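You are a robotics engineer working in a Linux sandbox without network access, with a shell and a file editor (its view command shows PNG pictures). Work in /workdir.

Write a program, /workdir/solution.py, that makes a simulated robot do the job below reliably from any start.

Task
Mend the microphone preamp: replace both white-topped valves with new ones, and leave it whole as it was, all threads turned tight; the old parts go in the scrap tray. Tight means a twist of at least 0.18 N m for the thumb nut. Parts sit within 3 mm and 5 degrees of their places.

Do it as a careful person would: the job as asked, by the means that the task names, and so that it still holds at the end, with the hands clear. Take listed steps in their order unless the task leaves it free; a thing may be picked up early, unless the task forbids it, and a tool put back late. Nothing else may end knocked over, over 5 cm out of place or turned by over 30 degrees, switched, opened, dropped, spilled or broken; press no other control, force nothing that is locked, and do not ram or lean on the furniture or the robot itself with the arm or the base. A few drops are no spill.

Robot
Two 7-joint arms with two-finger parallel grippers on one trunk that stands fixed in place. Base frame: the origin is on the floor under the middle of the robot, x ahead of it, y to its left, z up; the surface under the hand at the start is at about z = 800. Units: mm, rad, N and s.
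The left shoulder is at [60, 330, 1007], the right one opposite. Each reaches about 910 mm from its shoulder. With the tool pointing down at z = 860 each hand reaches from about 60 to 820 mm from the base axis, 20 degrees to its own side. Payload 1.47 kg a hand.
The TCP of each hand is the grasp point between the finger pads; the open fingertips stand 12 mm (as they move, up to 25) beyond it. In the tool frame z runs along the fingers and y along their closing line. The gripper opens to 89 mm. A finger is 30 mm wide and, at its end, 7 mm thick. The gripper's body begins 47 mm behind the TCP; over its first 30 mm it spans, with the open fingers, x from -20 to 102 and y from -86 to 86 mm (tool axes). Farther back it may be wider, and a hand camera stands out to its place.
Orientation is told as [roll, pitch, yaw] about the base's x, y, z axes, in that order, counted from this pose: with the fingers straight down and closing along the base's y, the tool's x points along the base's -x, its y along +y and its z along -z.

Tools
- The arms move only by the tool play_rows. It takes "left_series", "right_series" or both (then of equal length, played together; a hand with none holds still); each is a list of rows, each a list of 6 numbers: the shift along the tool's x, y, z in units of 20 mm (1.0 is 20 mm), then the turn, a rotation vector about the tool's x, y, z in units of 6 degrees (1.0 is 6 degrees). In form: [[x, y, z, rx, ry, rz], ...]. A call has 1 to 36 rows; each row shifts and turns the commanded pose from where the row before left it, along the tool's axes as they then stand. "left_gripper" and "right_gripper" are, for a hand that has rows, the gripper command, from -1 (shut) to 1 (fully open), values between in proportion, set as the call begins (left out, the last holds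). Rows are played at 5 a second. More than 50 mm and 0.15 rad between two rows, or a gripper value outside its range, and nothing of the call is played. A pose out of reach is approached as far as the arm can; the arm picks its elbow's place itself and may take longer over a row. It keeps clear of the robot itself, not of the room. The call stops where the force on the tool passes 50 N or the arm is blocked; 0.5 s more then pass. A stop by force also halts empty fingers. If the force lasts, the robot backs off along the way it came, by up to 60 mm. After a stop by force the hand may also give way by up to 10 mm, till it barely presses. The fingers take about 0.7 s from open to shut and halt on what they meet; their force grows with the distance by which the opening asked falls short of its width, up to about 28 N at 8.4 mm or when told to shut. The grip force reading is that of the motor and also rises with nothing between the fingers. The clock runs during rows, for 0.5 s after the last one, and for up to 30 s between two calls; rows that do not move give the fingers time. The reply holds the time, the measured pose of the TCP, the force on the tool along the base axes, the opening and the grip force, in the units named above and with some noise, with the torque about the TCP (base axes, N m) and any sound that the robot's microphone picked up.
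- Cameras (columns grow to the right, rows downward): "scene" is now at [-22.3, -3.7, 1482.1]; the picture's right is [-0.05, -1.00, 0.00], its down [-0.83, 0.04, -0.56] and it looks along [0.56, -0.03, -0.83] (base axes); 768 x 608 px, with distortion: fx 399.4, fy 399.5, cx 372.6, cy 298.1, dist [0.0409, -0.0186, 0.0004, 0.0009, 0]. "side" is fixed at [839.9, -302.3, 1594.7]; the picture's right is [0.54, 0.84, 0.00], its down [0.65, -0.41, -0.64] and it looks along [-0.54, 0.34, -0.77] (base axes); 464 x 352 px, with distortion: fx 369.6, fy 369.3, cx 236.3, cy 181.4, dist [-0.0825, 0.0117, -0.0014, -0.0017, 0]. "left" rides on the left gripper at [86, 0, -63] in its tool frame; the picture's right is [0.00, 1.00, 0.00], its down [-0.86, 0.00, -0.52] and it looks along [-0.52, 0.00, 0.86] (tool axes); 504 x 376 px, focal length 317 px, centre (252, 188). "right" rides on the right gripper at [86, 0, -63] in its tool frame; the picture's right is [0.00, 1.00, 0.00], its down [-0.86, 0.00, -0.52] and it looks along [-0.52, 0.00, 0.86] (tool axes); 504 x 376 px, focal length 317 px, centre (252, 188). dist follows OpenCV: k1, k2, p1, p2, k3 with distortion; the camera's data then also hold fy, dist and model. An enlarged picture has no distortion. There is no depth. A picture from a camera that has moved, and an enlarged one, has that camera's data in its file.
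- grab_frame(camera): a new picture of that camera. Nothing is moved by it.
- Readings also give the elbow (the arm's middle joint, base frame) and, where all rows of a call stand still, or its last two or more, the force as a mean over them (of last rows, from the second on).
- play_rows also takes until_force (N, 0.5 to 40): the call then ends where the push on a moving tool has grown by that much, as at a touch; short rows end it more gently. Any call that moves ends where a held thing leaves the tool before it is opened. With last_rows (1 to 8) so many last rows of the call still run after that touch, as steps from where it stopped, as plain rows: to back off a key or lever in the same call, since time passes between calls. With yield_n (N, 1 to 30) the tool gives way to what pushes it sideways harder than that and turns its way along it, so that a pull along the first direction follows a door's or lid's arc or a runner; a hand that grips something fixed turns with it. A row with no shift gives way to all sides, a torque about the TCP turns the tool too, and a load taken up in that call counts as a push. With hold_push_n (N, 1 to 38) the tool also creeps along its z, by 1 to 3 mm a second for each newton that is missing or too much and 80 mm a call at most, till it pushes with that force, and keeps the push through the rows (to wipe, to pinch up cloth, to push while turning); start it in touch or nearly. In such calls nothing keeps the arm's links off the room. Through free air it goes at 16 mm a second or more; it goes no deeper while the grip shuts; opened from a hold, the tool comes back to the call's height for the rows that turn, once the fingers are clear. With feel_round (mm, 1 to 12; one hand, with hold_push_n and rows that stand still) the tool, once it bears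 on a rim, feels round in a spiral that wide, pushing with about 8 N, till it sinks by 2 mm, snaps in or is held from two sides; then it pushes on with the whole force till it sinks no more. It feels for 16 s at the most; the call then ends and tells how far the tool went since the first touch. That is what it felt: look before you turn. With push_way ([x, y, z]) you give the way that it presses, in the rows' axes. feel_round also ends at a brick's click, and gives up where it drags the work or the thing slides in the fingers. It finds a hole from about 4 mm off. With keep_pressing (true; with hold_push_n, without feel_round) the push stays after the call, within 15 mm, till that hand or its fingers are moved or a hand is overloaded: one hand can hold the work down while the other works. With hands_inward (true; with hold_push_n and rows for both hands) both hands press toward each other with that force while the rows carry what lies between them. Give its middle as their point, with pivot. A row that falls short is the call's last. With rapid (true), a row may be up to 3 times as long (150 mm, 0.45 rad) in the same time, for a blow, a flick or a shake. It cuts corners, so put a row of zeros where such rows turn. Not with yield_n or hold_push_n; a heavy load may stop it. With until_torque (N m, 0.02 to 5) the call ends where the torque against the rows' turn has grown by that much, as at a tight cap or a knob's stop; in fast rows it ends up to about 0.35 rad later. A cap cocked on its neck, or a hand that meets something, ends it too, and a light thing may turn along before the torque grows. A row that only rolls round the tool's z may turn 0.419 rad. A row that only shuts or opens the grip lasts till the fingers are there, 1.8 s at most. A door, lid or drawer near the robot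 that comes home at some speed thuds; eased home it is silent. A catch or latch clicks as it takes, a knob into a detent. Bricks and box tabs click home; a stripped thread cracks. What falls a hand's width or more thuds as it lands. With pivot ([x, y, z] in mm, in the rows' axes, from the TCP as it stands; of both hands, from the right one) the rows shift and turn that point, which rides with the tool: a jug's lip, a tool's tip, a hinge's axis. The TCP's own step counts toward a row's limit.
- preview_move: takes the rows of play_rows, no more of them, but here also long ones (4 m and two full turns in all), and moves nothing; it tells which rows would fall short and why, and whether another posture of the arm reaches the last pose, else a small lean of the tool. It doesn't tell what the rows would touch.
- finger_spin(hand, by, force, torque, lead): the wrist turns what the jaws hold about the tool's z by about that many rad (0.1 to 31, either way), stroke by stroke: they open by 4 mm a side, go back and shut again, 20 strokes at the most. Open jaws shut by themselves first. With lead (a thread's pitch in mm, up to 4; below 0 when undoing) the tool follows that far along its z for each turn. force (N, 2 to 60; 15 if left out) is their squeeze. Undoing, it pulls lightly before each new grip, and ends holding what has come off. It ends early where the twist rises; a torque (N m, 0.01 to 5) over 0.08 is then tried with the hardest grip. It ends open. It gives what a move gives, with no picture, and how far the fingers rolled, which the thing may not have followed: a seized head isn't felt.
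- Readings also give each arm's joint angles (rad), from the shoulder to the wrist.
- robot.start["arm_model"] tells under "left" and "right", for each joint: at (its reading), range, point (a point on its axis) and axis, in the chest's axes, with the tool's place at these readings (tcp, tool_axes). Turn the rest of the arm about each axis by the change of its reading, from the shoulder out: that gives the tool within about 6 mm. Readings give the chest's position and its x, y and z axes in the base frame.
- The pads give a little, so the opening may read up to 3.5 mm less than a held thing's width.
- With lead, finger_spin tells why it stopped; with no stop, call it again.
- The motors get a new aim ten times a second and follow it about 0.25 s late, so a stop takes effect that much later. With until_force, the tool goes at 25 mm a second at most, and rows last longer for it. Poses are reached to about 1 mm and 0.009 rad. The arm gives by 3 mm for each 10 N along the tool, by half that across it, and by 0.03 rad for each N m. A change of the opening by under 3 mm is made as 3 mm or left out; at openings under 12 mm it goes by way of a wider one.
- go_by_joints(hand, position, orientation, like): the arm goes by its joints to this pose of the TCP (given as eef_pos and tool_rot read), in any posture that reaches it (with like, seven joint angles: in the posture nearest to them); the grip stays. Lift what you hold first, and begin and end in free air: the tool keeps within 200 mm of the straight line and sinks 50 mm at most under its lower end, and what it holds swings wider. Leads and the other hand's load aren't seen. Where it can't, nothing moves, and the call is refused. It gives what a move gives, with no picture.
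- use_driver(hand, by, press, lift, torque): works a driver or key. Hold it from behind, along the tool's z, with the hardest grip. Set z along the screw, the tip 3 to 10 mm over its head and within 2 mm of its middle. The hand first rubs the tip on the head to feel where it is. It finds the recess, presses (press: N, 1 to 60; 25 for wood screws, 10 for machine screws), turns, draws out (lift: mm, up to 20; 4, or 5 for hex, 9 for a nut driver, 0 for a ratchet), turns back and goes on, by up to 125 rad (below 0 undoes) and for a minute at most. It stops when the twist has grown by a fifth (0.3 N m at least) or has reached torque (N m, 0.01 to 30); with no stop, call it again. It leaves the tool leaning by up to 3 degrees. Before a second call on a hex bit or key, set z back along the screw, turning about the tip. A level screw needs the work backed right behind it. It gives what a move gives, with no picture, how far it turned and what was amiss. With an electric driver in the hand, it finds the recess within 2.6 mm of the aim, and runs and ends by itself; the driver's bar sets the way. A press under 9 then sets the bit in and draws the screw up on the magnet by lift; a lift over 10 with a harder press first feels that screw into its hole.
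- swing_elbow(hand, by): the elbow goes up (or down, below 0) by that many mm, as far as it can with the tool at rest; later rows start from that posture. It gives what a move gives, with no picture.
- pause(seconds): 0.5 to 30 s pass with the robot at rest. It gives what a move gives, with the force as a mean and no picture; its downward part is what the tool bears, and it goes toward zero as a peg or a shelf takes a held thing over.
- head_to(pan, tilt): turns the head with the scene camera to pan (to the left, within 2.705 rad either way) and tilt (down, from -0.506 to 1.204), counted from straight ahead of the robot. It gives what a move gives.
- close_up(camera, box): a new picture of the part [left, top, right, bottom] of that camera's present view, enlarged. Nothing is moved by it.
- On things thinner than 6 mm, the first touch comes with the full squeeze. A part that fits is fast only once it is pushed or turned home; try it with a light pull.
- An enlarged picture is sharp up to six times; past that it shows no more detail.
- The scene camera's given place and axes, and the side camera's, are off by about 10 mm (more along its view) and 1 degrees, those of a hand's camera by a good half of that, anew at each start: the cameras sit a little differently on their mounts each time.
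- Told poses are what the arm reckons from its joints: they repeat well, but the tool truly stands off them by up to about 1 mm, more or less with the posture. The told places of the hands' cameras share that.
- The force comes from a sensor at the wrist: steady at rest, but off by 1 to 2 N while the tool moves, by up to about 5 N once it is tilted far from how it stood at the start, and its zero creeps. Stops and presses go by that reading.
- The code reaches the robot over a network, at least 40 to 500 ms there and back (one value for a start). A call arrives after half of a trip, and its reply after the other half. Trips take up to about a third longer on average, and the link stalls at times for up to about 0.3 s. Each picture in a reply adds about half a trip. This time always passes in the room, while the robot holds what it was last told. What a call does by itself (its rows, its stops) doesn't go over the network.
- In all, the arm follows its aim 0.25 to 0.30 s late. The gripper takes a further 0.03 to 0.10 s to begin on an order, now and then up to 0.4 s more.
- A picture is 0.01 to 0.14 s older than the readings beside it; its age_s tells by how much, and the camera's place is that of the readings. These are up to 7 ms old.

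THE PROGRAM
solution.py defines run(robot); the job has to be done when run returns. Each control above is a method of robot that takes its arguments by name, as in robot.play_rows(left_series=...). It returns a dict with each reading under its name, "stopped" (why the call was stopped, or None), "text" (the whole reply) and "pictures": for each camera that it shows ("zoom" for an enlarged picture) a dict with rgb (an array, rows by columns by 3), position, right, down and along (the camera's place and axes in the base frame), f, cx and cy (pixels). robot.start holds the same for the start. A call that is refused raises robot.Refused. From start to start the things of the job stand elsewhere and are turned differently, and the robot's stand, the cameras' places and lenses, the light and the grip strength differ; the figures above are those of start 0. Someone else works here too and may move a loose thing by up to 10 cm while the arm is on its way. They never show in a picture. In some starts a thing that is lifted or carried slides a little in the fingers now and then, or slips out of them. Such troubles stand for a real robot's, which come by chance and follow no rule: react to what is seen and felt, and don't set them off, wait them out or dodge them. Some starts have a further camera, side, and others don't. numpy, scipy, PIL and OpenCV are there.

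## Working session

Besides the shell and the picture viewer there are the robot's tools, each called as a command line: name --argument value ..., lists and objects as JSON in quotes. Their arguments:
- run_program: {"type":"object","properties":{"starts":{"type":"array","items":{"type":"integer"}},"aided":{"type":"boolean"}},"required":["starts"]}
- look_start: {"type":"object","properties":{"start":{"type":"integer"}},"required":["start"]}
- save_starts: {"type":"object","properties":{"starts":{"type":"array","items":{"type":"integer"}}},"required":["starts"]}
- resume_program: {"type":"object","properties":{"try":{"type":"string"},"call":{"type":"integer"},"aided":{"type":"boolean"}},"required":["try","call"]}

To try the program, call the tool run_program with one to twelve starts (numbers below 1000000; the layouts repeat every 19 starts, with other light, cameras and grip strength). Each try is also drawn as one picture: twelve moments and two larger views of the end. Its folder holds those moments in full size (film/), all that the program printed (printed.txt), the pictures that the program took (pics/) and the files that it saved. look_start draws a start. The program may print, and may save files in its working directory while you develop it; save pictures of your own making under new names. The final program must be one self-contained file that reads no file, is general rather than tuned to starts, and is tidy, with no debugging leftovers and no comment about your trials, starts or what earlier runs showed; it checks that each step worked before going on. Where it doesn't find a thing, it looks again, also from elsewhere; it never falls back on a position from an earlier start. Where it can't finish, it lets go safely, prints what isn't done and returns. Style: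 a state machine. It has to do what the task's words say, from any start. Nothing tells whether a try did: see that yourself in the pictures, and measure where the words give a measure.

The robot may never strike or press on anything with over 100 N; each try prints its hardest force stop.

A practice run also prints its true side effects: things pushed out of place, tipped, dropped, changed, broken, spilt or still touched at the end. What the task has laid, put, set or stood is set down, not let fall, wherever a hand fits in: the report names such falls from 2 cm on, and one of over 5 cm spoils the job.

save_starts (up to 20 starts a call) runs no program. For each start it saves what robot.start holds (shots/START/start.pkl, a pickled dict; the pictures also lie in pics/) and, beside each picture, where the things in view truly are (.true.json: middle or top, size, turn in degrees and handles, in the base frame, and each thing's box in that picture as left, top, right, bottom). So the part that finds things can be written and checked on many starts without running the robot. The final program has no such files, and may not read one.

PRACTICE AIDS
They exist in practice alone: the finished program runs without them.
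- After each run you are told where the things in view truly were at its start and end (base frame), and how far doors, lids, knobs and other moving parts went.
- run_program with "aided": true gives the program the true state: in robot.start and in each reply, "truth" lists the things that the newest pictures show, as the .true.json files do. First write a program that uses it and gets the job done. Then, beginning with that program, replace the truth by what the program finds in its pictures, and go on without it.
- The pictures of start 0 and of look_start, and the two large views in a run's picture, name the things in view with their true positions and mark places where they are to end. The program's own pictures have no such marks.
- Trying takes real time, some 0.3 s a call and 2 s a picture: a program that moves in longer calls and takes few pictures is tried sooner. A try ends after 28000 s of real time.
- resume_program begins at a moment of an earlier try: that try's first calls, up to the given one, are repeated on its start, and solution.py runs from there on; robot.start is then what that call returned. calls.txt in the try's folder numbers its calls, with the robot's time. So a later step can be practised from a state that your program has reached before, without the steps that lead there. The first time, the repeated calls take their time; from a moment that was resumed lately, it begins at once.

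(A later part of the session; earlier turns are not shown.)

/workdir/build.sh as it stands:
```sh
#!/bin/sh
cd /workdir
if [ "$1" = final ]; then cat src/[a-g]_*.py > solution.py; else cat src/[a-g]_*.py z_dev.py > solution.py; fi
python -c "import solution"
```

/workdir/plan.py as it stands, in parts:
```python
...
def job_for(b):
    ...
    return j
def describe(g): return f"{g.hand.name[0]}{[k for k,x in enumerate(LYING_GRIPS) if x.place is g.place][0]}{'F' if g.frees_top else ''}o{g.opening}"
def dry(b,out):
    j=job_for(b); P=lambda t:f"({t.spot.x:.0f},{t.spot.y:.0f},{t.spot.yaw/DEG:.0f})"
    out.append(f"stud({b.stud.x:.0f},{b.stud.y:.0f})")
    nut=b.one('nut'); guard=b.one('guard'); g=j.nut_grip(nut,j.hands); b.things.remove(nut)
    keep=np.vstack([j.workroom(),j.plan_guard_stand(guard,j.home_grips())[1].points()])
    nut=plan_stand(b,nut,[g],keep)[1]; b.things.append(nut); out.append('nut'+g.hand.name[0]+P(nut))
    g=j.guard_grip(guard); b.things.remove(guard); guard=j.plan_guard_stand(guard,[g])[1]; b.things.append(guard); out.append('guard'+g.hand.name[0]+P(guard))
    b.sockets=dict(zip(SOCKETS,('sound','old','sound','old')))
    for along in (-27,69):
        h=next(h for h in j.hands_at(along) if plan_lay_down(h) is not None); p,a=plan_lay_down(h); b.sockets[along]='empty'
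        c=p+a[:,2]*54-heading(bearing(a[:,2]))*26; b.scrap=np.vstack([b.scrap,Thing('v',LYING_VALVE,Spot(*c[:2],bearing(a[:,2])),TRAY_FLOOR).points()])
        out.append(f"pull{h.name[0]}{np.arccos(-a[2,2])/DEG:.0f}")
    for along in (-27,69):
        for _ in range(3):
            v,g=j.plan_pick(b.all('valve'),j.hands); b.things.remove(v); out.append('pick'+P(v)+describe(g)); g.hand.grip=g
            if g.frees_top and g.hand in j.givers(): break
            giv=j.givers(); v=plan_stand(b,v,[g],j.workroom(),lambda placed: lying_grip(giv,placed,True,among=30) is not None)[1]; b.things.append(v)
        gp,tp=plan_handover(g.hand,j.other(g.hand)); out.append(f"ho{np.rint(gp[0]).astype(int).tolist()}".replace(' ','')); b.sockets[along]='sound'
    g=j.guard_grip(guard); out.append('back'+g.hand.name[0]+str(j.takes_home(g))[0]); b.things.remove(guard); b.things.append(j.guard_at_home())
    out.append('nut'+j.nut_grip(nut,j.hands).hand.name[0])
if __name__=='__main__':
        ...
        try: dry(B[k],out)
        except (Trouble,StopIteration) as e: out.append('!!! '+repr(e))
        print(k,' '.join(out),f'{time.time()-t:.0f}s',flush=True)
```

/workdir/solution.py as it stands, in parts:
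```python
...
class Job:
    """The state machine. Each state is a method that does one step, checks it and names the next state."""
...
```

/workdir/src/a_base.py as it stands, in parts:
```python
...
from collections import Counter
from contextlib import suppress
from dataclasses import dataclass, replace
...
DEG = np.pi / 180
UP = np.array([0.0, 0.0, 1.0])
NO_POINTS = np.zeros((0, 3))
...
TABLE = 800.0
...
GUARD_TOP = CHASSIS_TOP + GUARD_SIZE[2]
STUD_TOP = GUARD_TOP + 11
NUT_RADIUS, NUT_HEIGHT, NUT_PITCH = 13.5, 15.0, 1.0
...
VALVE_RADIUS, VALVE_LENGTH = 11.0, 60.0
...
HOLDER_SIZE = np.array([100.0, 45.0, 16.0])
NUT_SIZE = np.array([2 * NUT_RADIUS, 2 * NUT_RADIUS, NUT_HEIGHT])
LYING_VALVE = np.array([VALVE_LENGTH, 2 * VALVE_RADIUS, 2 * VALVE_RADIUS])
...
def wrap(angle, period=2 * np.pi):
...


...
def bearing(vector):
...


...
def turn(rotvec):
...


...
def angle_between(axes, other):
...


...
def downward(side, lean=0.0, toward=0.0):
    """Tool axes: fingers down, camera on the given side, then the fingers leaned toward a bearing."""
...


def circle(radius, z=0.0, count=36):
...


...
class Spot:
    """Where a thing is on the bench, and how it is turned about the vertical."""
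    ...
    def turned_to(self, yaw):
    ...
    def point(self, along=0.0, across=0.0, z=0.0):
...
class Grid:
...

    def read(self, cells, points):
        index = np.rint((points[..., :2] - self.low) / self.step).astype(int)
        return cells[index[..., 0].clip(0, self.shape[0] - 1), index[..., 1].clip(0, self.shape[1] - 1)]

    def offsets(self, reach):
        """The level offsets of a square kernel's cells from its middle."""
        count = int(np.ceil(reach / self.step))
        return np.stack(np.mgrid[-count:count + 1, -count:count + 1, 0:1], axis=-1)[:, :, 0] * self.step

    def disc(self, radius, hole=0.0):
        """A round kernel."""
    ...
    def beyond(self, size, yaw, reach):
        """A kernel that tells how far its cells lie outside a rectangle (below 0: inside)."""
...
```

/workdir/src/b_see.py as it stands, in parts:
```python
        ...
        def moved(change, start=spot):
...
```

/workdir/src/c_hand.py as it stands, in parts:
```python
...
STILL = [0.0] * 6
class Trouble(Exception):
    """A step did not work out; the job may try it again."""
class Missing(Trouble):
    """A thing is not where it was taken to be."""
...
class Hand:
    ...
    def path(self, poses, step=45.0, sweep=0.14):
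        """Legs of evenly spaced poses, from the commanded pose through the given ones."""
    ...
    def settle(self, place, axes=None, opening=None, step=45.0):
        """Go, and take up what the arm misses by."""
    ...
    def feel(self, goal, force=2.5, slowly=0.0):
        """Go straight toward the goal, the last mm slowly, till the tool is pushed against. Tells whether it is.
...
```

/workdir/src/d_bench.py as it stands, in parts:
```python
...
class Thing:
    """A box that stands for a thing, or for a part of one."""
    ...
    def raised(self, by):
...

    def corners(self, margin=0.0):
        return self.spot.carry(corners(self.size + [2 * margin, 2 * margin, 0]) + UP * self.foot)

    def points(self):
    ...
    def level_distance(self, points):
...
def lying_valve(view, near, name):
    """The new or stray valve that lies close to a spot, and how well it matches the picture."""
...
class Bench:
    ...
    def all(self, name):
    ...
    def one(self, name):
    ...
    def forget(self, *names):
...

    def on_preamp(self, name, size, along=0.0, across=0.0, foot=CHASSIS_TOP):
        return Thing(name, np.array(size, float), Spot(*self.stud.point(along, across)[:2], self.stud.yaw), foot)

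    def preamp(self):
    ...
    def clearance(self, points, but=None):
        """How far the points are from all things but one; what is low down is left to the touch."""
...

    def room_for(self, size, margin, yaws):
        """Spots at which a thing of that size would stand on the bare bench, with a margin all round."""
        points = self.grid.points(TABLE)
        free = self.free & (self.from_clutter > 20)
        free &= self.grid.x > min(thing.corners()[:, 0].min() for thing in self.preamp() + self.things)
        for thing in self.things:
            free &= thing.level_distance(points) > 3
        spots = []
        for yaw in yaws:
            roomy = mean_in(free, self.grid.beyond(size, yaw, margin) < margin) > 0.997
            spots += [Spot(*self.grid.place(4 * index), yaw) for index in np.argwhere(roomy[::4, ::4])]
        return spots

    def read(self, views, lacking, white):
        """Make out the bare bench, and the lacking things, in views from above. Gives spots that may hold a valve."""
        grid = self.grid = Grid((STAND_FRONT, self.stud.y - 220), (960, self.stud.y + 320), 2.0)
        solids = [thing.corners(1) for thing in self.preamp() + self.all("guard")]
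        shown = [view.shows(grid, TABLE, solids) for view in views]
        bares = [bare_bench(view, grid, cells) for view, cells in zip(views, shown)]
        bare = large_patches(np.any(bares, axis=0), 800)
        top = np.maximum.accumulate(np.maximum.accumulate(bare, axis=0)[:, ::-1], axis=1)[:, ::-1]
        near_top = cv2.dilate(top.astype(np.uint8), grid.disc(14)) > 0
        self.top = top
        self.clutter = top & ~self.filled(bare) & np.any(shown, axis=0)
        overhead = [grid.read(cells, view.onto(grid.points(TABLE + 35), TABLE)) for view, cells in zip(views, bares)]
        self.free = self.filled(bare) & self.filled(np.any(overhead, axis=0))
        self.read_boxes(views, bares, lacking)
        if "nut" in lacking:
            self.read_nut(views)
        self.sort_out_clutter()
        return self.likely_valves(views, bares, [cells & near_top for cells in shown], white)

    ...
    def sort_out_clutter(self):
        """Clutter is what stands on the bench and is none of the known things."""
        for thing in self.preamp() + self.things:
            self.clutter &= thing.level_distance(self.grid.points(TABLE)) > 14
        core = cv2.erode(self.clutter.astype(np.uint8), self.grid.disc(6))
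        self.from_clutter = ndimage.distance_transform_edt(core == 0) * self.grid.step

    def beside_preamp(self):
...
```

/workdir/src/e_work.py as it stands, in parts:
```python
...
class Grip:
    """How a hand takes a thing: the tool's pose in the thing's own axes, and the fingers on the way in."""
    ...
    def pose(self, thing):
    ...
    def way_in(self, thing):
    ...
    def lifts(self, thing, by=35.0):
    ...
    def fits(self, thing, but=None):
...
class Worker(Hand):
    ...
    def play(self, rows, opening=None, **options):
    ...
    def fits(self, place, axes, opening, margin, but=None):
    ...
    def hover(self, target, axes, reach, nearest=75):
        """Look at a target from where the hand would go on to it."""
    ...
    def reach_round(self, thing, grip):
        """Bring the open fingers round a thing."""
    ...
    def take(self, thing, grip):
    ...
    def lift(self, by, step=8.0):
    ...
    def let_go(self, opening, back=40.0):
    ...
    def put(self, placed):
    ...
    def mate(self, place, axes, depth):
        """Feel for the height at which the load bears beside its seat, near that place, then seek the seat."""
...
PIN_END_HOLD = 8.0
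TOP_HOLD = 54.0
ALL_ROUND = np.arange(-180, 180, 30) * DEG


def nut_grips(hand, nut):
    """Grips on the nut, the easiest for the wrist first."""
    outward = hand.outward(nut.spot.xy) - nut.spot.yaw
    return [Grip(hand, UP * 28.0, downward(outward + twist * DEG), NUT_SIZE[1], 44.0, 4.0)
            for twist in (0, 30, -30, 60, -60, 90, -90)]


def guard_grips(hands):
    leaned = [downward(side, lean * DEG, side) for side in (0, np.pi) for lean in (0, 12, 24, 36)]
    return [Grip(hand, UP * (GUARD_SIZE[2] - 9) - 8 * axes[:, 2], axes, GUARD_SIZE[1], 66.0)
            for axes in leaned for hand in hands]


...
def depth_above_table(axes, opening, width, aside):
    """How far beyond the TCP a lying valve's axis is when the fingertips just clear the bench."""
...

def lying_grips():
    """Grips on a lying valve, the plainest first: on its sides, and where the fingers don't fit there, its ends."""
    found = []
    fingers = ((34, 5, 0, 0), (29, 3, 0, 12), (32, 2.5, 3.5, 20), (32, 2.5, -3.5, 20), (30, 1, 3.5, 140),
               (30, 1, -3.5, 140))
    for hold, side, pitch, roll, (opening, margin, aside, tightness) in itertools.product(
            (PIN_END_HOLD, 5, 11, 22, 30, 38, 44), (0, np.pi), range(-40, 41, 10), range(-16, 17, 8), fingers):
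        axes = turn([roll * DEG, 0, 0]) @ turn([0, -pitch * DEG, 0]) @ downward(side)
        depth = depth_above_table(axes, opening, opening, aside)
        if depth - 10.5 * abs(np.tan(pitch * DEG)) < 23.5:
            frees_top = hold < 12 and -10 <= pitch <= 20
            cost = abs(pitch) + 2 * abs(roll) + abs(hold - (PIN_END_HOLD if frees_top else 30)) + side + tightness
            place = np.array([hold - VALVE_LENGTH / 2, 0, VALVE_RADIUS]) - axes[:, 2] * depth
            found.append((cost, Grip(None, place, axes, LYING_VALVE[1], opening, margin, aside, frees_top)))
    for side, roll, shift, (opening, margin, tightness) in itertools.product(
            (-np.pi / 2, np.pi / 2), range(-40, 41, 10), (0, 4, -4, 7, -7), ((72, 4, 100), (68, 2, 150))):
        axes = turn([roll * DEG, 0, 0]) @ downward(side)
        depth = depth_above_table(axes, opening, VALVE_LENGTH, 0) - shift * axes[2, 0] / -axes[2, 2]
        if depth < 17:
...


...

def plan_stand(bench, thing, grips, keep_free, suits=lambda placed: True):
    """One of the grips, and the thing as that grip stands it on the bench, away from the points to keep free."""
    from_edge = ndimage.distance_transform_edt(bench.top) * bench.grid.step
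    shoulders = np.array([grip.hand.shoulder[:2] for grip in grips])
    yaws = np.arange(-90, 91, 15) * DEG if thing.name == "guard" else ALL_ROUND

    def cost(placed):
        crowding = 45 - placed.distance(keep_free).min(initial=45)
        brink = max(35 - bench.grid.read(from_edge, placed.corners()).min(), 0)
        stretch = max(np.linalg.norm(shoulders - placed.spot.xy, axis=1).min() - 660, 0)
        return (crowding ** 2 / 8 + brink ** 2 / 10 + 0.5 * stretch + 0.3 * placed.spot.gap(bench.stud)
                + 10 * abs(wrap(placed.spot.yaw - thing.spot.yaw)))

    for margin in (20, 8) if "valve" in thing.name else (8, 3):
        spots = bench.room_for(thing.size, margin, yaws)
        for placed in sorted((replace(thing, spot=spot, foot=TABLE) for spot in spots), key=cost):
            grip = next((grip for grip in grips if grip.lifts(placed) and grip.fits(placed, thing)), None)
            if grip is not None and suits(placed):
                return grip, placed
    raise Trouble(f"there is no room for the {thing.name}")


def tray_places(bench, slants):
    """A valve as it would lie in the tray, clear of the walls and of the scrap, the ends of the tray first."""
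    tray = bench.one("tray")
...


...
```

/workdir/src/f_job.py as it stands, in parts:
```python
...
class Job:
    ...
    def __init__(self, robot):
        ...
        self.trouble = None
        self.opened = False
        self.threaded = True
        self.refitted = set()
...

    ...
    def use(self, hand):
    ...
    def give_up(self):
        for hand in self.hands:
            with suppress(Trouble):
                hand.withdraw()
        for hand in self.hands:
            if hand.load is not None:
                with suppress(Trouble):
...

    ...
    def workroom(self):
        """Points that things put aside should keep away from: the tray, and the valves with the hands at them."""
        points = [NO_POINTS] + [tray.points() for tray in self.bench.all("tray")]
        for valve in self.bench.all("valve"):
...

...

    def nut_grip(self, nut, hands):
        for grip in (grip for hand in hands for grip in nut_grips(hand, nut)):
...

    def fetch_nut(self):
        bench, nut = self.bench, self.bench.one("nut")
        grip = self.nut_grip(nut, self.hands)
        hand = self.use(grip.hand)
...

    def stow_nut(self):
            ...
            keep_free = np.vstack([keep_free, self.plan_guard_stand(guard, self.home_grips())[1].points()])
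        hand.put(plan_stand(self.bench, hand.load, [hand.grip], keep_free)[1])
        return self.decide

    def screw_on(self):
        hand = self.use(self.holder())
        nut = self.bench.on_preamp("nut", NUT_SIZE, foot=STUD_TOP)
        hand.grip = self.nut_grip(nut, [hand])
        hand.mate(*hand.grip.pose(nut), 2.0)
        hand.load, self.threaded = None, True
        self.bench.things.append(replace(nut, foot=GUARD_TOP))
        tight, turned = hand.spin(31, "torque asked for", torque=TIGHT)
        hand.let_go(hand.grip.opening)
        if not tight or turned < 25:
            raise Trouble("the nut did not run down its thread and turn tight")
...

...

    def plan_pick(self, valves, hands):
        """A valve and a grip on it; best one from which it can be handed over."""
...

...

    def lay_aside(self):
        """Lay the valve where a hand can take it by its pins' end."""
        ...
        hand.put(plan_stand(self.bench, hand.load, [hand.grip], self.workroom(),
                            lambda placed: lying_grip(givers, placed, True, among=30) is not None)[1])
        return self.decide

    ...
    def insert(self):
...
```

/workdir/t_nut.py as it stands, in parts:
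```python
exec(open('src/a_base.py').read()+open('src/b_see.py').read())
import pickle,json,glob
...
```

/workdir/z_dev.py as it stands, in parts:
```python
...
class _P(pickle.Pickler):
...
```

```bash
cd /workdir && python - <<'EOF'
import re
def sub(f,a,b,n=1):
    s=open(f).read(); assert s.count(a)>=1,(f,a); open(f,'w').write(s.replace(a,b,n))
def between(f,a,b,new):
    s=open(f).read(); i=s.index(a); j=s.index(b,i); open(f,'w').write(s[:i]+new+s[j:])
between('src/e_work.py','def nut_grips(','def guard_grips(','''def nut_grip(hand, side, lean=0.0):
    axes = downward(side, lean, side)
    return Grip(hand, UP * NUT_HEIGHT / 2 - axes[:, 2] * (20.5 + 15 * np.tan(lean)), axes, NUT_SIZE[1], 44.0, 4.0)


def choose_nut_grip(hands, nut):
    """An upright grip if there is one, and of these the easiest for the wrist."""
    for lean, hand in itertools.product(NUT_LEANS if nut.foot == TABLE else [0.0], hands):
        outward = hand.outward(nut.top) - nut.spot.yaw
        for side in sorted(ALL_ROUND, key=lambda side: abs(wrap(side - outward))):
            grip = nut_grip(hand, side, lean)
            if grip.lifts(nut, 12) and (nut.foot > TABLE or grip.fits(nut)):
                return grip
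    raise Trouble("no hand gets at the nut")


''')
sub('src/e_work.py','TOP_HOLD = 54.0\n','TOP_HOLD = 54.0\nNUT_LEANS = (0.0, 12 * DEG)\n')
between('src/e_work.py','def lying_grips(','def plan_stand(','''def plainest_first(costed_grips):
    return [grip for _, grip in sorted(costed_grips, key=lambda pair: pair[0])]


def side_grips(*fingers):
    """Grips on the sides of a lying valve, for fingers that come in as (opening, margin, aside, added cost)."""
    for hold, side, pitch, roll, (opening, margin, aside, cost) in itertools.product(
            (PIN_END_HOLD, 5, 11, 15, 22, 30, 38, 44), (0, np.pi), range(-40, 41, 10), range(-16, 17, 8), fingers):
        axes = turn([roll * DEG, 0, 0]) @ turn([0, -pitch * DEG, 0]) @ downward(side)
        depth = depth_above_table(axes, opening, opening, aside)
        if depth - 10.5 * abs(np.tan(pitch * DEG)) < 23.5:
            frees_top = hold < 12 and -10 <= pitch <= 20
            cost += abs(pitch) + 2 * abs(roll) + abs(hold - (PIN_END_HOLD if frees_top else 30)) + side
            place = np.array([hold - VALVE_LENGTH / 2, 0, VALVE_RADIUS]) - axes[:, 2] * depth
            yield cost, Grip(None, place, axes, LYING_VALVE[1], opening, margin, aside, frees_top)


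def end_grips():
    """Grips on the ends of a lying valve."""
    for side, roll, shift, (opening, margin, cost) in itertools.product(
            (-np.pi / 2, np.pi / 2), range(-40, 41, 10), (0, 4, -4, 7, -7), ((72, 4, 0), (68, 2, 50))):
        axes = turn([roll * DEG, 0, 0]) @ downward(side)
        depth = depth_above_table(axes, opening, VALVE_LENGTH, 0) - shift * axes[2, 0] / -axes[2, 2]
        if depth < 17:
            place = UP * VALVE_RADIUS - axes[:, 2] * depth + axes[:, 0] * shift
            yield cost + abs(roll) + 2 * abs(shift), Grip(None, place, axes, VALVE_LENGTH, opening, margin)


SIDE_GRIPS = plainest_first(side_grips((34, 5, 0, 0), (29, 3, 0, 12), (32, 2.5, 3.5, 20), (32, 2.5, -3.5, 20)))
HANDING_GRIPS = [grip for grip in SIDE_GRIPS if grip.frees_top]
TIGHT_GRIPS = plainest_first([*end_grips(), *side_grips((30, 1, 3.5, 40), (30, 1, -3.5, 40))])


def lying_grip(hands, valve, grips):
    """The first of the grips with which one of the hands gets at a lying valve, or None."""
    return next((grip for grip in (replace(each, hand=hand) for each in grips for hand in hands)
                 if grip.fits(valve)), None)


def plan_slide(bench, hands, suits):
    """A grip on the empty holder, and a shift of it along the bench after which the bench suits; or None."""
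    for holder in bench.all("holder"):
        grips = [Grip(hand, np.array([along, 0, 29.0]), downward(side), HOLDER_SIZE[1], 56.0, 3.0)
                 for along in (0, 15, -15, 30, -30) for hand in hands for side in (0, np.pi)]
        for shift in (*circle(24, count=8), *circle(36, count=12)):
            halfway, slid = (holder.shifted(shift * share) for share in (0.5, 1.0))
            if (bench.grid.read(bench.top, slid.points()).all()
                    and all(bench.clearance(each.points(), holder) > 2 for each in (halfway, slid))):
                grip = next((grip for grip in grips if grip.fits(holder) and grip.fits(slid, holder)), None)
                with bench.supposing(holder, slid):
                    if grip is not None and suits():
                        return grip, shift
    return None


''')
sub('src/d_bench.py','''    def corners(self, margin''','''    def shifted(self, by):
        return replace(self, spot=Spot(*(self.spot.xy + by[:2]), self.spot.yaw))

    def corners(self, margin''')
sub('src/d_bench.py','''    def on_preamp(self''','''    @contextmanager
    def supposing(self, thing, moved):
        """The bench as it would be with a thing moved."""
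        things, self.things = self.things, [other for other in self.things if other is not thing] + [moved]
        try:
            yield
        finally:
            self.things = things

    def on_preamp(self''')
sub('src/a_base.py','from contextlib import suppress','from contextlib import contextmanager, suppress')
between('src/f_job.py','    def nut_grip(self','    def fetch_nut(','')
sub('src/f_job.py','self.nut_grip(nut, self.hands)','choose_nut_grip(self.hands, nut)')
sub('src/f_job.py','''        hand.put(plan_stand(self.bench, hand.load, [hand.grip], keep_free)[1])
''','''        hand.load.spot = hand.load.spot.turned_to(bearing(hand.axes[:, 0]))
        hand.grip, placed = plan_stand(self.bench, hand.load, [nut_grip(hand, 0, lean) for lean in NUT_LEANS], keep_free)
        hand.put(placed)
''')
between('src/f_job.py','    def screw_on(','        tight, turned','''    def screw_on(self):
        hand, stud = self.use(self.holder()), self.bench.stud
        side = bearing(hand.grip.axes[:, 0])
        nut = Thing("nut", NUT_SIZE, stud.turned_to(hand.outward(stud.xy) - side), STUD_TOP)
        hand.mate(*hand.grip.pose(nut), 2.0)
        hand.load, self.threaded = None, True
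        self.bench.things.append(replace(nut, foot=GUARD_TOP))
        hand.play([STILL] * 3, hand.grip.opening)
        hand.settle(*nut_grip(hand, side).pose(nut.raised(-4)))
''')
between('src/f_job.py','    def plan_pick(','    def lay_aside(','''    def plan_pick(self, valves, hands, tight=False):
        """A valve and a grip on it, or None. Best is a grip from which the valve can be handed over."""
        givers = [hand for hand in self.givers() if hand in hands]
        choices = [(givers, HANDING_GRIPS), (givers, SIDE_GRIPS),
                   ([hand for hand in hands if hand not in givers], SIDE_GRIPS), (hands, TIGHT_GRIPS * tight)]
        for (able, grips), valve in itertools.product(choices, valves):
            grip = lying_grip(able, valve, grips)
            if grip is not None:
                return valve, grip
        return None

    def to_fetch(self):
        return self.bench.all("stray valve") or self.bench.all("valve")

    def fetch_valve(self):
        pick = self.plan_pick(self.to_fetch(), self.hands, tight=self.room_made)
        if pick is None and not self.room_made:
            return self.make_room
        if pick is None:
            raise Trouble("no hand gets at the valve")
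        valve, grip = pick
        hand = self.use(grip.hand)
        view = hand.hover(valve.spot.point(z=TABLE + VALVE_RADIUS), grip.pose(valve)[1], 50)
        seen, match = lying_valve(view, valve.spot, valve.name)
        if match < 0.4:
            raise Missing(valve.name)
        valve.spot = seen.spot
        pick = self.plan_pick([valve], [hand], tight=self.room_made)
        if pick is not None:
            hand.take(*pick)
            hand.lift(25.0)
        return self.decide

    def make_room(self):
        """Slide the empty holder a little, if that lets the fingers at a valve; then look at the bench anew."""
        bench, valves, self.room_made = self.bench, self.to_fetch(), True
        slide = plan_slide(bench, self.hands,
                           lambda: any(lying_grip(self.hands, valve, SIDE_GRIPS[:200]) for valve in valves))
        if slide is not None:
            grip, shift = slide
            hand = self.use(grip.hand)
            try:
                hand.reach_round(bench.one("holder"), grip)
                hand.play([STILL] * 4, 0.0)
                hand.feel(hand.place + shift + UP, 8.0)
                hand.let_go(grip.opening)
            finally:
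                bench.forget(valves[0].name)
        return self.decide

''')
sub('src/f_job.py','lying_grip(givers, placed, True, among=30) is not None','lying_grip(givers, placed, HANDING_GRIPS[:60])')
sub('src/f_job.py','''            with suppress(Trouble):
                _, grip = self.plan_pick([valve], self.hands)
                place, axes = grip.way_in(valve)
''','''            grip = lying_grip(self.givers(), valve, HANDING_GRIPS) or lying_grip(self.hands, valve, SIDE_GRIPS[:200])
            if grip is not None:
                place, axes = grip.way_in(valve)
''')
sub('src/f_job.py','        self.opened = False\n','        self.opened = self.room_made = False\n')
between('plan.py','def describe(','def dry(','''def describe(g): return f"{g.hand.name[0]}{[k for k,x in enumerate(SIDE_GRIPS+TIGHT_GRIPS) if x.place is g.place][0]}{'F' if g.frees_top else ''}o{g.opening}"\n''')
sub('plan.py',"g=j.nut_grip(nut,j.hands)","g=choose_nut_grip(j.hands,nut)")
sub('plan.py',"nut=plan_stand(b,nut,[g],keep)[1];","nut.spot=nut.spot.turned_to(bearing(g.pose(nut)[1][:,0])); g,nut=plan_stand(b,nut,[nut_grip(g.hand,0,l) for l in NUT_LEANS],keep); out.append('L'*int(g.axes[2,2]>-.99));")
sub('plan.py',"j.nut_grip(nut,j.hands).hand","choose_nut_grip(j.hands,nut).hand")
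sub('plan.py',"            v,g=j.plan_pick(b.all('valve'),j.hands);","""            if j.plan_pick(b.all('valve'),j.hands,j.room_made) is None:
                j.room_made=True; sl=plan_slide(b,j.hands,lambda: any(lying_grip(j.hands,v,SIDE_GRIPS[:200]) for v in b.all('valve')))
                out.append(f'SLIDE{sl and (sl[0].hand.name,sl[0].place[0],np.rint(sl[1]))}')
                if sl: b.one('holder').spot=b.one('holder').shifted(sl[1]).spot
            v,g=j.plan_pick(b.all('valve'),j.hands,j.room_made);""")
sub('plan.py',"lying_grip(giv,placed,True,among=30) is not None","lying_grip(giv,placed,HANDING_GRIPS[:60])")
sub('plan.py',"(Trouble,StopIteration)","(Trouble,StopIteration,TypeError)")
EOF
./build.sh; (python plan.py 0 1 2 3 4 5 6 7 8 9 > /tmp/a.txt & python plan.py 10 11 12 13 14 16 17 18 > /tmp/b.txt; wait); cat /tmp/a.txt /tmp/b.txt
```

```text
0 stud(387,-43)  nutl(568,-95,-60) guardl(528,49,0) pulll30 pulll30 pick(486,116,17)l260Fo34 ho[470,47,963] pick(658,7,-14)l116o29 pick(672,81,0)l0Fo34 ho[470,44,956] backlT nutl 9s
1 stud(517,-94) L nutl(736,46,-30) guardr(720,-106,60) pulll45 pulll45 SLIDE('left', np.float64(30.0), array([ 0., 24.,  0.])) pick(568,-21,-19)l16Fo29 ho[500,-7,956] pick(671,-6,-91)l13o34 !!! Trouble('there is no room for the valve') 21s
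2 stud(536,-4)  nutl(352,-48,-90) guardl(688,72,-60) pulll45 pulll45 pick(329,39,168)l354Fo32 ho[500,84,961] pick(392,48,134)r134o32 pick(376,-8,-180)l20Fo34 ho[600,120,940] backlT nutl 15s
3 stud(489,-43) L nutl(688,-55,-60) guardl(664,41,-15) pulll45 pulll45 pick(332,-33,83)l633Fo32 ho[589,3,942] pick(284,-90,52)l20Fo34 ho[589,1,940] backlT nutr 10s
4 stud(409,-35) L nutl(464,57,-30) guardr(760,-55,15) pulll38 pulll38 pick(595,46,-133)l0Fo34 ho[470,53,956] pick(554,-58,-146)l6Fo34 ho[470,55,954] backrT nutl 4s
5 stud(374,61)  nutl(640,161,-30) guardl(608,41,30) pulll38 pullr30 pick(433,214,-38)l11Fo34 ho[520,113,918] pick(543,151,-111)l0Fo34 ho[520,148,916] backlT nutl 6s
6 stud(414,-144) L nutl(552,-84,-90) guardl(624,-4,0) pulll45 pulll30 pick(685,-159,-107)r168Fo32 ho[520,-115,938] pick(460,29,41)l0Fo34 ho[420,-56,956] backlT nutl 6s
7 stud(516,-94) L nutl(720,-18,-30) guardr(864,-122,0) pulll45 pulll45 pick(691,61,27)l0Fo34 ho[500,-6,956] pick(666,-92,-101)r11Fo34 ho[600,-65,938] backrT nutl 4s
8 stud(445,-36)  nutl(616,24,-30) guardr(664,-64,0) pulll45 pulll38 pick(558,121,-23)l11Fo34 ho[545,95,958] pick(647,92,-51)l0Fo34 ho[445,51,956] backrT nutl 6s
9 stud(515,-43)  nutl(552,57,0) guardr(824,-71,0) pulll45 pulll45 pick(681,32,164)l7Fo34 ho[500,42,958] pick(743,13,-130)l201Fo34 ho[500,49,961] backrT nutl 3s
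10 stud(495,-94)  nutl(664,46,-30) guardr(656,-42,-30) pulll45 pulll45 pick(456,75,158)r785Fo29 ho[595,-64,923] pick(304,-82,73)l0Fo34 ho[495,-6,956] backrT nutl 8s
11 stud(531,15) L nutl(760,59,-30) guardr(824,-21,0) pulll45 pulll45 pick(700,175,116)l3Fo34 ho[500,101,958] pick(702,96,-99)l0Fo34 ho[500,103,956] backrT nutl 4s
12 stud(416,6)  nutl(592,-62,30) guardr(736,42,75) pulll30 pulll38 pick(593,26,-91)l28Fo29 ho[470,92,958] pick(593,92,37)l20Fo34 ho[520,51,940] backrT nutl 10s
13 stud(516,-43)  nutl(664,9,0) guardr(744,-71,0) pulll45 pulll45 pick(698,96,106)l0Fo34 ho[500,44,956] pick(621,135,141)l901Fo29 ho[600,5,945] backrT nutl 6s
14 stud(452,22)  nutl(696,138,-30) guardl(688,-22,15) pulll45 pulll30 pick(620,105,83)l0Fo34 ho[452,110,956] SLIDE('left', np.float64(0.0), array([24.,  0.,  0.])) pick(483,100,132)r62o32 pick(616,34,120)l20Fo34 ho[552,67,940] backlT nutl 15s
16 stud(564,-94) L nutl(712,38,-90) guardr(752,-98,75) pulll45 pullr45 pick(726,88,-22)l0Fo34 ho[500,-7,956] pick(633,49,147)l164o29 !!! Trouble('there is no room for the valve') 9s
17 stud(400,13)  nutl(464,113,0) guardr(728,41,60) pulll38 pulll38 pick(614,145,128)l77Fo32 ho[470,102,954] pick(562,25,75)l10Fo34 ho[520,139,938] backrT nutl 4s
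18 stud(525,-102) L nutl(376,-90,30) guardr(728,-50,60) pulll45 pullr45 pick(553,57,1)l0Fo34 ho[500,-15,956] pick(654,-5,66)l1728o29 pick(640,54,-180)l10Fo34 ho[450,25,938] backrT nutl 11s
```

```bash
cd /workdir && cat > ed.py <<'EOF'
def sub(f,a,b,n=1):
    f='/workdir/'+f; s=open(f).read(); assert s.count(a)>=1,(f,a); open(f,'w').write(s.replace(a,b,n))
def between(f,a,b,new):
    f='/workdir/'+f; s=open(f).read(); i=s.index(a); j=s.index(b,i); open(f,'w').write(s[:i]+new+s[j:])
EOF
python - <<'EOF'
import sys; sys.path.insert(0,'/workdir')
from ed import *
between('src/d_bench.py','    def room_for(','    def read(self','''    def room_for(self, size, keep_free):
        """For each cell, how ill it suits a thing of that size: it is bare, and best away from all else."""
        grid, points = self.grid, self.grid.points(TABLE)
        free = self.free & (self.from_clutter > 20)
        free &= grid.x > min(thing.corners()[:, 0].min() for thing in self.preamp() + self.things)
        for thing in self.preamp() + self.things:
            free &= thing.level_distance(points) > 3
        wanted = np.zeros(grid.shape, bool)
        wanted[grid.cells(keep_free[keep_free[:, 2] < TABLE + size[2] + 20])] = True
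        cost = sum(weight * np.maximum(reach - grid.distance_from(cells), 0) ** 2
                   for cells, reach, weight in ((~free, 20, 0.3), (~self.top, 35, 0.1), (wanted, 40, 0.15)))
        return np.where(grid.distance_from(~free) > 3, cost, np.inf).astype(np.float32)

''')
sub('src/d_bench.py','''        """Clutter is what stands on the bench and is none of the known things."""
        for thing in self.preamp() + self.things:
            self.clutter &= thing.level_distance(self.grid.points(TABLE)) > 14
        core = cv2.erode(self.clutter.astype(np.uint8), self.grid.disc(6))
        self.from_clutter = ndimage.distance_transform_edt(core == 0) * self.grid.step
''','''        """Clutter is what stands on the bench and is none of the known things; under these the bench is free."""
        for thing in self.preamp() + self.things:
            near = thing.level_distance(self.grid.points(TABLE)) <= 14
            self.clutter &= ~near
            if thing in self.things and thing.foot == TABLE:
                self.free |= near & self.top
        self.from_clutter = self.grid.distance_from(cv2.erode(self.clutter.astype(np.uint8), self.grid.disc(6)) > 0)
''')
between('src/a_base.py','    def read(self, cells','    def offsets(','''    def cells(self, points):
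        index = np.rint((points[..., :2] - self.low) / self.step).astype(int)
        return index[..., 0].clip(0, self.shape[0] - 1), index[..., 1].clip(0, self.shape[1] - 1)

    def read(self, values, points):
        return values[self.cells(points)]

    def distance_from(self, marked):
        return ndimage.distance_transform_edt(~marked) * self.step if marked.any() else np.full(self.shape, 1e3)

''')
between('src/e_work.py','def plan_stand(','def tray_places(','''def plan_stand(bench, thing, grips, keep_free, suits=lambda placed: True):
    """One of the grips, and the thing as that grip stands it on the bench, away from the points to keep free."""
    grid, room = bench.grid, bench.room_for(thing.size, keep_free)
    yaws = np.arange(-90, 91, 15) * DEG if thing.name == "guard" else ALL_ROUND
    places = grid.points(TABLE)[::4, ::4, :2]
    by_yaw = np.array([cv2.dilate(room, np.uint8(grid.beyond(thing.size, yaw, 1) < 0))[::4, ::4]
                       + 10 * abs(wrap(yaw - thing.spot.yaw)) for yaw in yaws])
    by_grip = np.array([0.5 * np.maximum(np.linalg.norm(places - grip.hand.shoulder[:2], axis=-1) - 660, 0)
                        + 200 * angle_between(grip.axes, downward(bearing(grip.axes[:, 0]))) for grip in grips])
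    costs = by_grip[:, None] + by_yaw + 0.3 * np.linalg.norm(places - bench.stud.xy, axis=-1)
    for index in np.argsort(costs, axis=None)[:np.isfinite(costs).sum()]:
        which, turned, row, column = np.unravel_index(index, costs.shape)
        grip, placed = grips[which], replace(thing, spot=Spot(*places[row, column], yaws[turned]), foot=TABLE)
        if grip.lifts(placed, 24) and grip.fits(placed, thing) and suits(placed):
            return grip, placed
    raise Trouble(f"there is no room for the {thing.name}")


''')
sub('plan.py',"    j=job_for(b);","    b.sort_out_clutter(); j=job_for(b);")
EOF
./build.sh; (python plan.py 0 1 2 3 4 5 6 7 8 9 > /tmp/a.txt & python plan.py 10 11 12 13 14 16 17 18 > /tmp/b.txt; wait); cat /tmp/a.txt /tmp/b.txt
```

```text
0 stud(387,-43)  nutl(568,-95,-60) guardr(584,57,30) pulll38 pulll30 pick(486,116,17)l0Fo34 ho[470,44,956] pick(658,7,-14)l116o29 pick(456,81,90)l20Fo34 ho[520,81,940] backlT nutl 8s
1 stud(517,-94)  nutl(568,62,-90) guardr(728,-74,60) pulll45 pulll45 SLIDENone pick(568,-21,-19)l2356o68 pick(696,62,0)l0Fo34 ho[500,-7,956] pick(671,-6,-91)l2016o72 pick(680,30,-90)l57Fo32 ho[500,-7,956] backrT nutl 38s
2 stud(536,-4)  nutl(360,-48,-60) guardl(688,64,-60) pulll45 pulll45 pick(329,39,168)l354Fo32 ho[500,84,961] pick(392,48,134)r134o32 pick(384,16,90)l32Fo34 ho[500,85,959] backlT nutl 12s
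3 stud(489,-43)  nutl(672,9,0) guardl(680,81,0) pulll45 pulll45 pick(332,-33,83)l633Fo32 ho[589,3,942] pick(284,-90,52)l20Fo34 ho[589,1,940] backlT nutl 6s
4 stud(409,-35)  nutl(624,-15,-60) guardr(752,-71,0) pulll38 pulll38 pick(595,46,-133)l0Fo34 ho[470,53,956] pick(554,-58,-146)l6Fo34 ho[470,55,954] backrT nutl 2s
5 stud(374,61)  nutl(624,137,-30) guardl(664,65,15) pulll38 pullr30 pick(433,214,-38)l11Fo34 ho[520,153,898] pick(543,151,-111)l0Fo34 ho[520,148,896] backlT nutl 2s
6 stud(414,-144)  nutl(496,-52,-60) guardr(632,-4,0) pulll45 pulll30 pick(685,-159,-107)r168Fo32 ho[520,-115,938] pick(460,29,41)l0Fo34 ho[420,-56,956] backlT nutl 2s
7 stud(516,-94) L nutl(728,-10,-30) guardr(856,-122,0) pulll45 pulll45 pick(691,61,27)l0Fo34 ho[500,-6,956] pick(666,-92,-101)r11Fo34 ho[600,-65,938] backrT nutl 3s
8 stud(445,-36)  nutl(616,16,-30) guardr(672,-64,0) pulll45 pulll38 pick(558,121,-23)l11Fo34 ho[545,95,958] pick(647,92,-51)l0Fo34 ho[445,51,956] backrT nutl 2s
9 stud(515,-43)  nutl(552,57,0) guardr(752,-71,15) pulll45 pulll45 pick(681,32,164)l7Fo34 ho[500,42,958] pick(743,13,-130)l201Fo34 ho[500,49,961] backrT nutl 2s
10 stud(495,-94)  nutl(696,46,-60) guardr(656,-42,-60) pulll45 pulll45 pick(456,75,158)r785Fo29 ho[595,-64,923] pick(304,-82,73)l0Fo34 ho[495,-6,956] backrT nutl 5s
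11 stud(531,15)  nutl(576,163,-90) guardr(760,-21,15) pulll45 pulll45 pick(700,175,116)l3Fo34 ho[500,101,958] pick(702,96,-99)l0Fo34 ho[500,103,956] backrT nutl 3s
12 stud(416,6)  nutl(664,138,-30) guardr(720,-22,0) pulll30 pulll38 pick(593,26,-91)l28Fo29 ho[470,92,958] pick(593,92,37)l20Fo34 ho[520,51,940] backrT nutl 7s
13 stud(516,-43)  nutl(672,1,-30) guardr(752,-63,15) pulll45 pulll45 pick(698,96,106)l0Fo34 ho[500,44,956] pick(621,135,141)l901Fo29 ho[600,5,945] backrT nutl 4s
14 stud(452,22)  nutl(688,130,-30) guardr(696,-14,0) pulll45 pulll30 pick(620,105,83)l0Fo34 ho[452,110,956] SLIDE('left', np.float64(0.0), array([24.,  0.,  0.])) pick(483,100,132)r62o32 pick(608,66,120)l10Fo34 ho[552,69,938] backlT nutl 13s
16 stud(564,-94)  nutl(592,6,0) guardr(752,-90,75) pulll45 pullr45 pick(726,88,-22)l0Fo34 ho[500,-7,956] pick(633,49,147)l164o29 pick(616,54,-180)l105Fo29 ho[500,-3,978] backrT nutl 4s
17 stud(400,13)  nutl(464,113,0) guardl(736,81,30) pulll38 pulll38 pick(614,145,128)l77Fo32 ho[470,102,954] pick(562,25,75)l10Fo34 ho[520,139,938] backlT nutl 3s
18 stud(525,-102)  nutl(368,-98,30) guardr(720,-50,75) pulll45 pullr45 pick(553,57,1)l0Fo34 ho[500,-15,956] SLIDE('left', np.float64(0.0), array([-17.,  17.,   0.])) pick(654,-5,66)l130Fo29 ho[500,-12,958] backrT nutl 10s
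```

```bash
cd /workdir && python - <<'EOF'
import sys; sys.path.insert(0,'/workdir')
from ed import *
sub('src/f_job.py','''keep away from: the tray, and the valves with the hands at them."""
        points = [NO_POINTS] + [tray.points() for tray in self.bench.all("tray")]''','''keep away from: tray, holder, and valves with the hands at them."""
        points = [NO_POINTS] + [box.points() for box in self.bench.all("tray") + self.bench.all("holder")]''')
EOF
./build.sh; (python plan.py 1 9 11 > /tmp/a.txt & python plan.py 16 17 18 0 > /tmp/b.txt; wait); cat /tmp/a.txt /tmp/b.txt
```

```text
1 stud(517,-94)  nutl(688,62,-90) guardr(728,-74,60) pulll45 pulll45 SLIDE('left', np.float64(30.0), array([ 0., 24.,  0.])) pick(568,-21,-19)l16Fo29 ho[500,-7,956] pick(671,-6,-91)l35o34 pick(656,-26,-180)l10Fo34 ho[400,-48,938] backrT nutl 20s
9 stud(515,-43)  nutl(552,57,0) guardr(752,-71,15) pulll45 pulll45 pick(681,32,164)l7Fo34 ho[500,42,958] pick(743,13,-130)l201Fo34 ho[500,49,961] backrT nutl 2s
11 stud(531,15) L nutl(752,51,0) guardr(760,-21,15) pulll45 pulll45 pick(700,175,116)l3Fo34 ho[500,101,958] pick(702,96,-99)l0Fo34 ho[500,103,956] backrT nutl 2s
0 stud(387,-43)  nutl(568,-111,-60) guardr(584,57,30) pulll38 pulll30 pick(486,116,17)l0Fo34 ho[470,44,956] pick(658,7,-14)l116o29 pick(456,81,90)l20Fo34 ho[520,81,940] backlT nutl 8s
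16 stud(564,-94)  nutl(592,6,0) guardr(800,-114,0) pulll45 pullr45 pick(726,88,-22)l0Fo34 ho[500,-7,956] pick(633,49,147)l164o29 pick(632,62,-180)l4Fo34 ho[500,-7,956] backrT nutl 4s
17 stud(400,13)  nutl(632,-23,-30) guardl(736,81,30) pulll38 pulll38 pick(614,145,128)l77Fo32 ho[470,102,954] pick(562,25,75)l10Fo34 ho[520,139,938] backlT nutl 3s
18 stud(525,-102)  nutl(368,-98,30) guardr(720,-50,75) pulll45 pullr45 pick(553,57,1)l0Fo34 ho[500,-15,956] SLIDE('left', np.float64(0.0), array([-17.,  17.,   0.])) pick(654,-5,66)l130Fo29 ho[500,-12,958] backrT nutl 9s
```

run_program --starts '[52,53,58]' --aided true

```text
start 52: the program ran to its end; ended at 0 s after 0 calls; force stops 0; side effects: none; picture: runs/020_start52/film.png
truly, at the start (base frame, mm): microphone preamp middle [453.0, -2.0, 869.0], turned 180.0 degrees; valve guard middle [453.0, 22.0, 889.0], turned 180.0 degrees; silver-topped valve middle [620.0, 105.0, 811.0], turned 83.0 degrees; silver-topped valve middle [480.0, 22.0, 884.0], turned 180.0 degrees; silver-topped valve middle [484.0, 99.0, 811.0], turned 131.0 degrees; silver-topped valve middle [384.0, 23.0, 884.0], turned 180.0 degrees; thumb nut middle [453.0, 22.0, 934.0], turned 180.0 degrees; white-topped valve middle [522.0, 22.0, 884.0], turned 180.0 degrees; white-topped valve middle [426.0, 22.0, 884.0], turned 180.0 degrees; scrap tray top [394.0, 137.0, 803.0], turned 180.0 degrees; soldering iron middle [402.0, -252.0, 841.0], turned -90.0 degrees; scrap tray middle [394.0, 137.0, 815.0], turned 180.0 degrees; soldering iron cord middle [347.0, -220.0, 809.0]; soldering iron rest middle [400.0, -250.0, 825.0], turned -90.0 degrees; circuit board middle [560.0, -170.0, 850.0], turned 180.0 degrees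; circuit board holder middle [560.0, -170.0, 823.0], turned 180.0 degrees
truly, at the end (base frame, mm): microphone preamp middle [453.0, -2.0, 869.0], turned 180.0 degrees; valve guard middle [453.0, 22.0, 889.0], turned 180.0 degrees; silver-topped valve middle [620.0, 105.0, 811.0], turned 83.0 degrees; silver-topped valve middle [480.0, 22.0, 884.0], turned 180.0 degrees; silver-topped valve middle [484.0, 99.0, 811.0], turned 131.0 degrees; silver-topped valve middle [384.0, 23.0, 884.0], turned 180.0 degrees; thumb nut middle [453.0, 22.0, 934.0], turned 180.0 degrees; white-topped valve middle [522.0, 22.0, 884.0], turned 180.0 degrees; white-topped valve middle [426.0, 22.0, 884.0], turned 180.0 degrees; scrap tray top [394.0, 137.0, 803.0], turned 180.0 degrees; soldering iron middle [402.0, -252.0, 841.0], turned -90.0 degrees; scrap tray middle [394.0, 137.0, 815.0], turned 180.0 degrees; soldering iron cord middle [347.0, -220.0, 809.0]; soldering iron rest middle [400.0, -250.0, 825.0], turned -90.0 degrees; circuit board middle [560.0, -170.0, 850.0], turned 180.0 degrees; circuit board holder middle [560.0, -170.0, 823.0], turned 180.0 degrees
FAILED in locate PicklingError("Can't pickle <class '<run_path>.Job'>: import of module '<run_path>' failed")

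start 53: the program ran to its end; ended at 0 s after 0 calls; force stops 0; side effects: none; picture: runs/020_start53/film.png
truly, at the start (base frame, mm): microphone preamp middle [409.0, -62.0, 869.0], turned 178.0 degrees; valve guard middle [410.0, -37.0, 889.0], turned 178.0 degrees; silver-topped valve middle [571.0, -72.0, 811.0], turned 37.0 degrees; silver-topped valve middle [580.0, 75.0, 811.0], turned -5.0 degrees; silver-topped valve middle [341.0, -35.0, 884.0], turned 178.0 degrees; thumb nut middle [410.0, -37.0, 934.0], turned 178.0 degrees; scrap tray top [355.0, 70.0, 803.0], turned 180.0 degrees; soldering iron middle [352.0, -302.0, 841.0], turned -90.0 degrees; circuit board middle [510.0, -220.0, 850.0], turned 180.0 degrees; soldering iron cord middle [297.0, -270.0, 809.0]; soldering iron rest middle [350.0, -300.0, 825.0], turned -90.0 degrees; circuit board holder middle [510.0, -220.0, 823.0], turned 180.0 degrees; tip temperature knob middle [352.0, -451.0, 846.0], turned to 0.0 degrees (shut 0.0, open 270.0); scrap tray middle [355.0, 70.0, 815.0], turned 180.0 degrees; solder wire reel middle [540.0, -318.0, 831.0], turned -90.0 degrees; soldering station power switch middle [420.0, -449.0, 841.0], turned to -0.0 degrees (shut 0.0, open 48.0)
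truly, at the end (base frame, mm): microphone preamp middle [409.0, -62.0, 869.0], turned 178.0 degrees; valve guard middle [410.0, -37.0, 889.0], turned 178.0 degrees; silver-topped valve middle [571.0, -72.0, 811.0], turned 37.0 degrees; silver-topped valve middle [580.0, 75.0, 811.0], turned -5.0 degrees; silver-topped valve middle [341.0, -35.0, 884.0], turned 178.0 degrees; thumb nut middle [410.0, -37.0, 934.0], turned 178.0 degrees; scrap tray top [355.0, 70.0, 803.0], turned 180.0 degrees; soldering iron middle [352.0, -302.0, 841.0], turned -90.0 degrees; circuit board middle [510.0, -220.0, 850.0], turned 180.0 degrees; soldering iron cord middle [297.0, -270.0, 809.0]; soldering iron rest middle [350.0, -300.0, 825.0], turned -90.0 degrees; circuit board holder middle [510.0, -220.0, 823.0], turned 180.0 degrees; tip temperature knob middle [352.0, -451.0, 846.0], turned to 0.0 degrees (shut 0.0, open 270.0); scrap tray middle [355.0, 70.0, 815.0], turned 180.0 degrees; solder wire reel middle [540.0, -318.0, 831.0], turned -90.0 degrees; soldering station power switch middle [420.0, -449.0, 841.0], turned to -0.0 degrees (shut 0.0, open 48.0)
truly, parts that move: tip temperature knob turns from 0 (shut) to 270 (open) degrees: 0 at the start, 0 to 0 on the way, 0 at the end; soldering station power switch turns from 0 (shut) to 48 (open) degrees: -0 at the start, -0 to -0 on the way, -0 at the end
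FAILED in locate PicklingError("Can't pickle <class '<run_path>.Job'>: import of module '<run_path>' failed")

start 58: the program ran to its end; ended at 0 s after 0 calls; force stops 0; side effects: none; picture: runs/020_start58/film.png
truly, at the start (base frame, mm): microphone preamp middle [515.0, -119.0, 869.0], turned 180.0 degrees; valve guard middle [515.0, -94.0, 889.0], turned 180.0 degrees; silver-topped valve middle [670.0, -5.0, 811.0], turned -92.0 degrees; silver-topped valve middle [542.0, -94.0, 884.0], turned 180.0 degrees; silver-topped valve middle [567.0, -21.0, 811.0], turned -19.0 degrees; silver-topped valve middle [446.0, -94.0, 884.0], turned 180.0 degrees; thumb nut middle [515.0, -94.0, 934.0], turned 180.0 degrees; white-topped valve middle [584.0, -94.0, 884.0], turned 180.0 degrees; white-topped valve middle [488.0, -94.0, 884.0], turned 180.0 degrees; scrap tray top [455.0, 20.0, 803.0], turned 180.0 degrees; soldering iron middle [452.0, -352.0, 841.0], turned -90.0 degrees; soldering iron cord middle [397.0, -320.0, 809.0]; soldering iron rest middle [450.0, -350.0, 825.0], turned -90.0 degrees; circuit board middle [610.0, -270.0, 850.0], turned 180.0 degrees; tip temperature knob middle [452.0, -501.0, 846.0], turned to 0.0 degrees (shut 0.0, open 270.0); circuit board holder middle [610.0, -270.0, 823.0], turned 180.0 degrees
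truly, at the end (base frame, mm): microphone preamp middle [515.0, -119.0, 869.0], turned 180.0 degrees; valve guard middle [515.0, -94.0, 889.0], turned 180.0 degrees; silver-topped valve middle [670.0, -5.0, 811.0], turned -92.0 degrees; silver-topped valve middle [542.0, -94.0, 884.0], turned 180.0 degrees; silver-topped valve middle [567.0, -21.0, 811.0], turned -19.0 degrees; silver-topped valve middle [446.0, -94.0, 884.0], turned 180.0 degrees; thumb nut middle [515.0, -94.0, 934.0], turned 180.0 degrees; white-topped valve middle [584.0, -94.0, 884.0], turned 180.0 degrees; white-topped valve middle [488.0, -94.0, 884.0], turned 180.0 degrees; scrap tray top [455.0, 20.0, 803.0], turned 180.0 degrees; soldering iron middle [452.0, -352.0, 841.0], turned -90.0 degrees; soldering iron cord middle [397.0, -320.0, 809.0]; soldering iron rest middle [450.0, -350.0, 825.0], turned -90.0 degrees; circuit board middle [610.0, -270.0, 850.0], turned 180.0 degrees; tip temperature knob middle [452.0, -501.0, 846.0], turned to 0.0 degrees (shut 0.0, open 270.0); circuit board holder middle [610.0, -270.0, 823.0], turned 180.0 degrees
truly, parts that move: tip temperature knob turns from 0 (shut) to 270 (open) degrees: 0 at the start, 0 to 0 on the way, 0 at the end
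FAILED in locate PicklingError("Can't pickle <class '<run_path>.Job'>: import of module '<run_path>' failed")
```

```bash
cd /workdir && python - <<'EOF'
import sys; sys.path.insert(0,'/workdir')
from ed import *
between('z_dev.py','class _P(','_step = Job.step','''class _P(pickle.Pickler):
    def persistent_id(self, o):
        if isinstance(o, _Spy): return 'robot'
        if isinstance(o, type) and o.__module__ == Job.__module__: return o.__name__
class _U(pickle.Unpickler):
    def persistent_load(self, i): return self.robot if i == 'robot' else globals()[i]
''')
EOF
./build.sh; python - <<'EOF'
import runpy,pickle,io
g=runpy.run_path('/workdir/solution.py')
class R: start=pickle.load(open('/workdir/shots/19/start.pkl','rb')); Refused=KeyError
j=g['Job'](g['_Spy'](R())); b=io.BytesIO(); g['_P'](b).dump(j); u=g['_U'](io.BytesIO(b.getvalue())); u.robot=1; print(u.load().bench.sockets)
EOF
```

```text
{-69.0: 'unseen', -27.0: 'unseen', 27.0: 'unseen', 69.0: 'unseen'}
```

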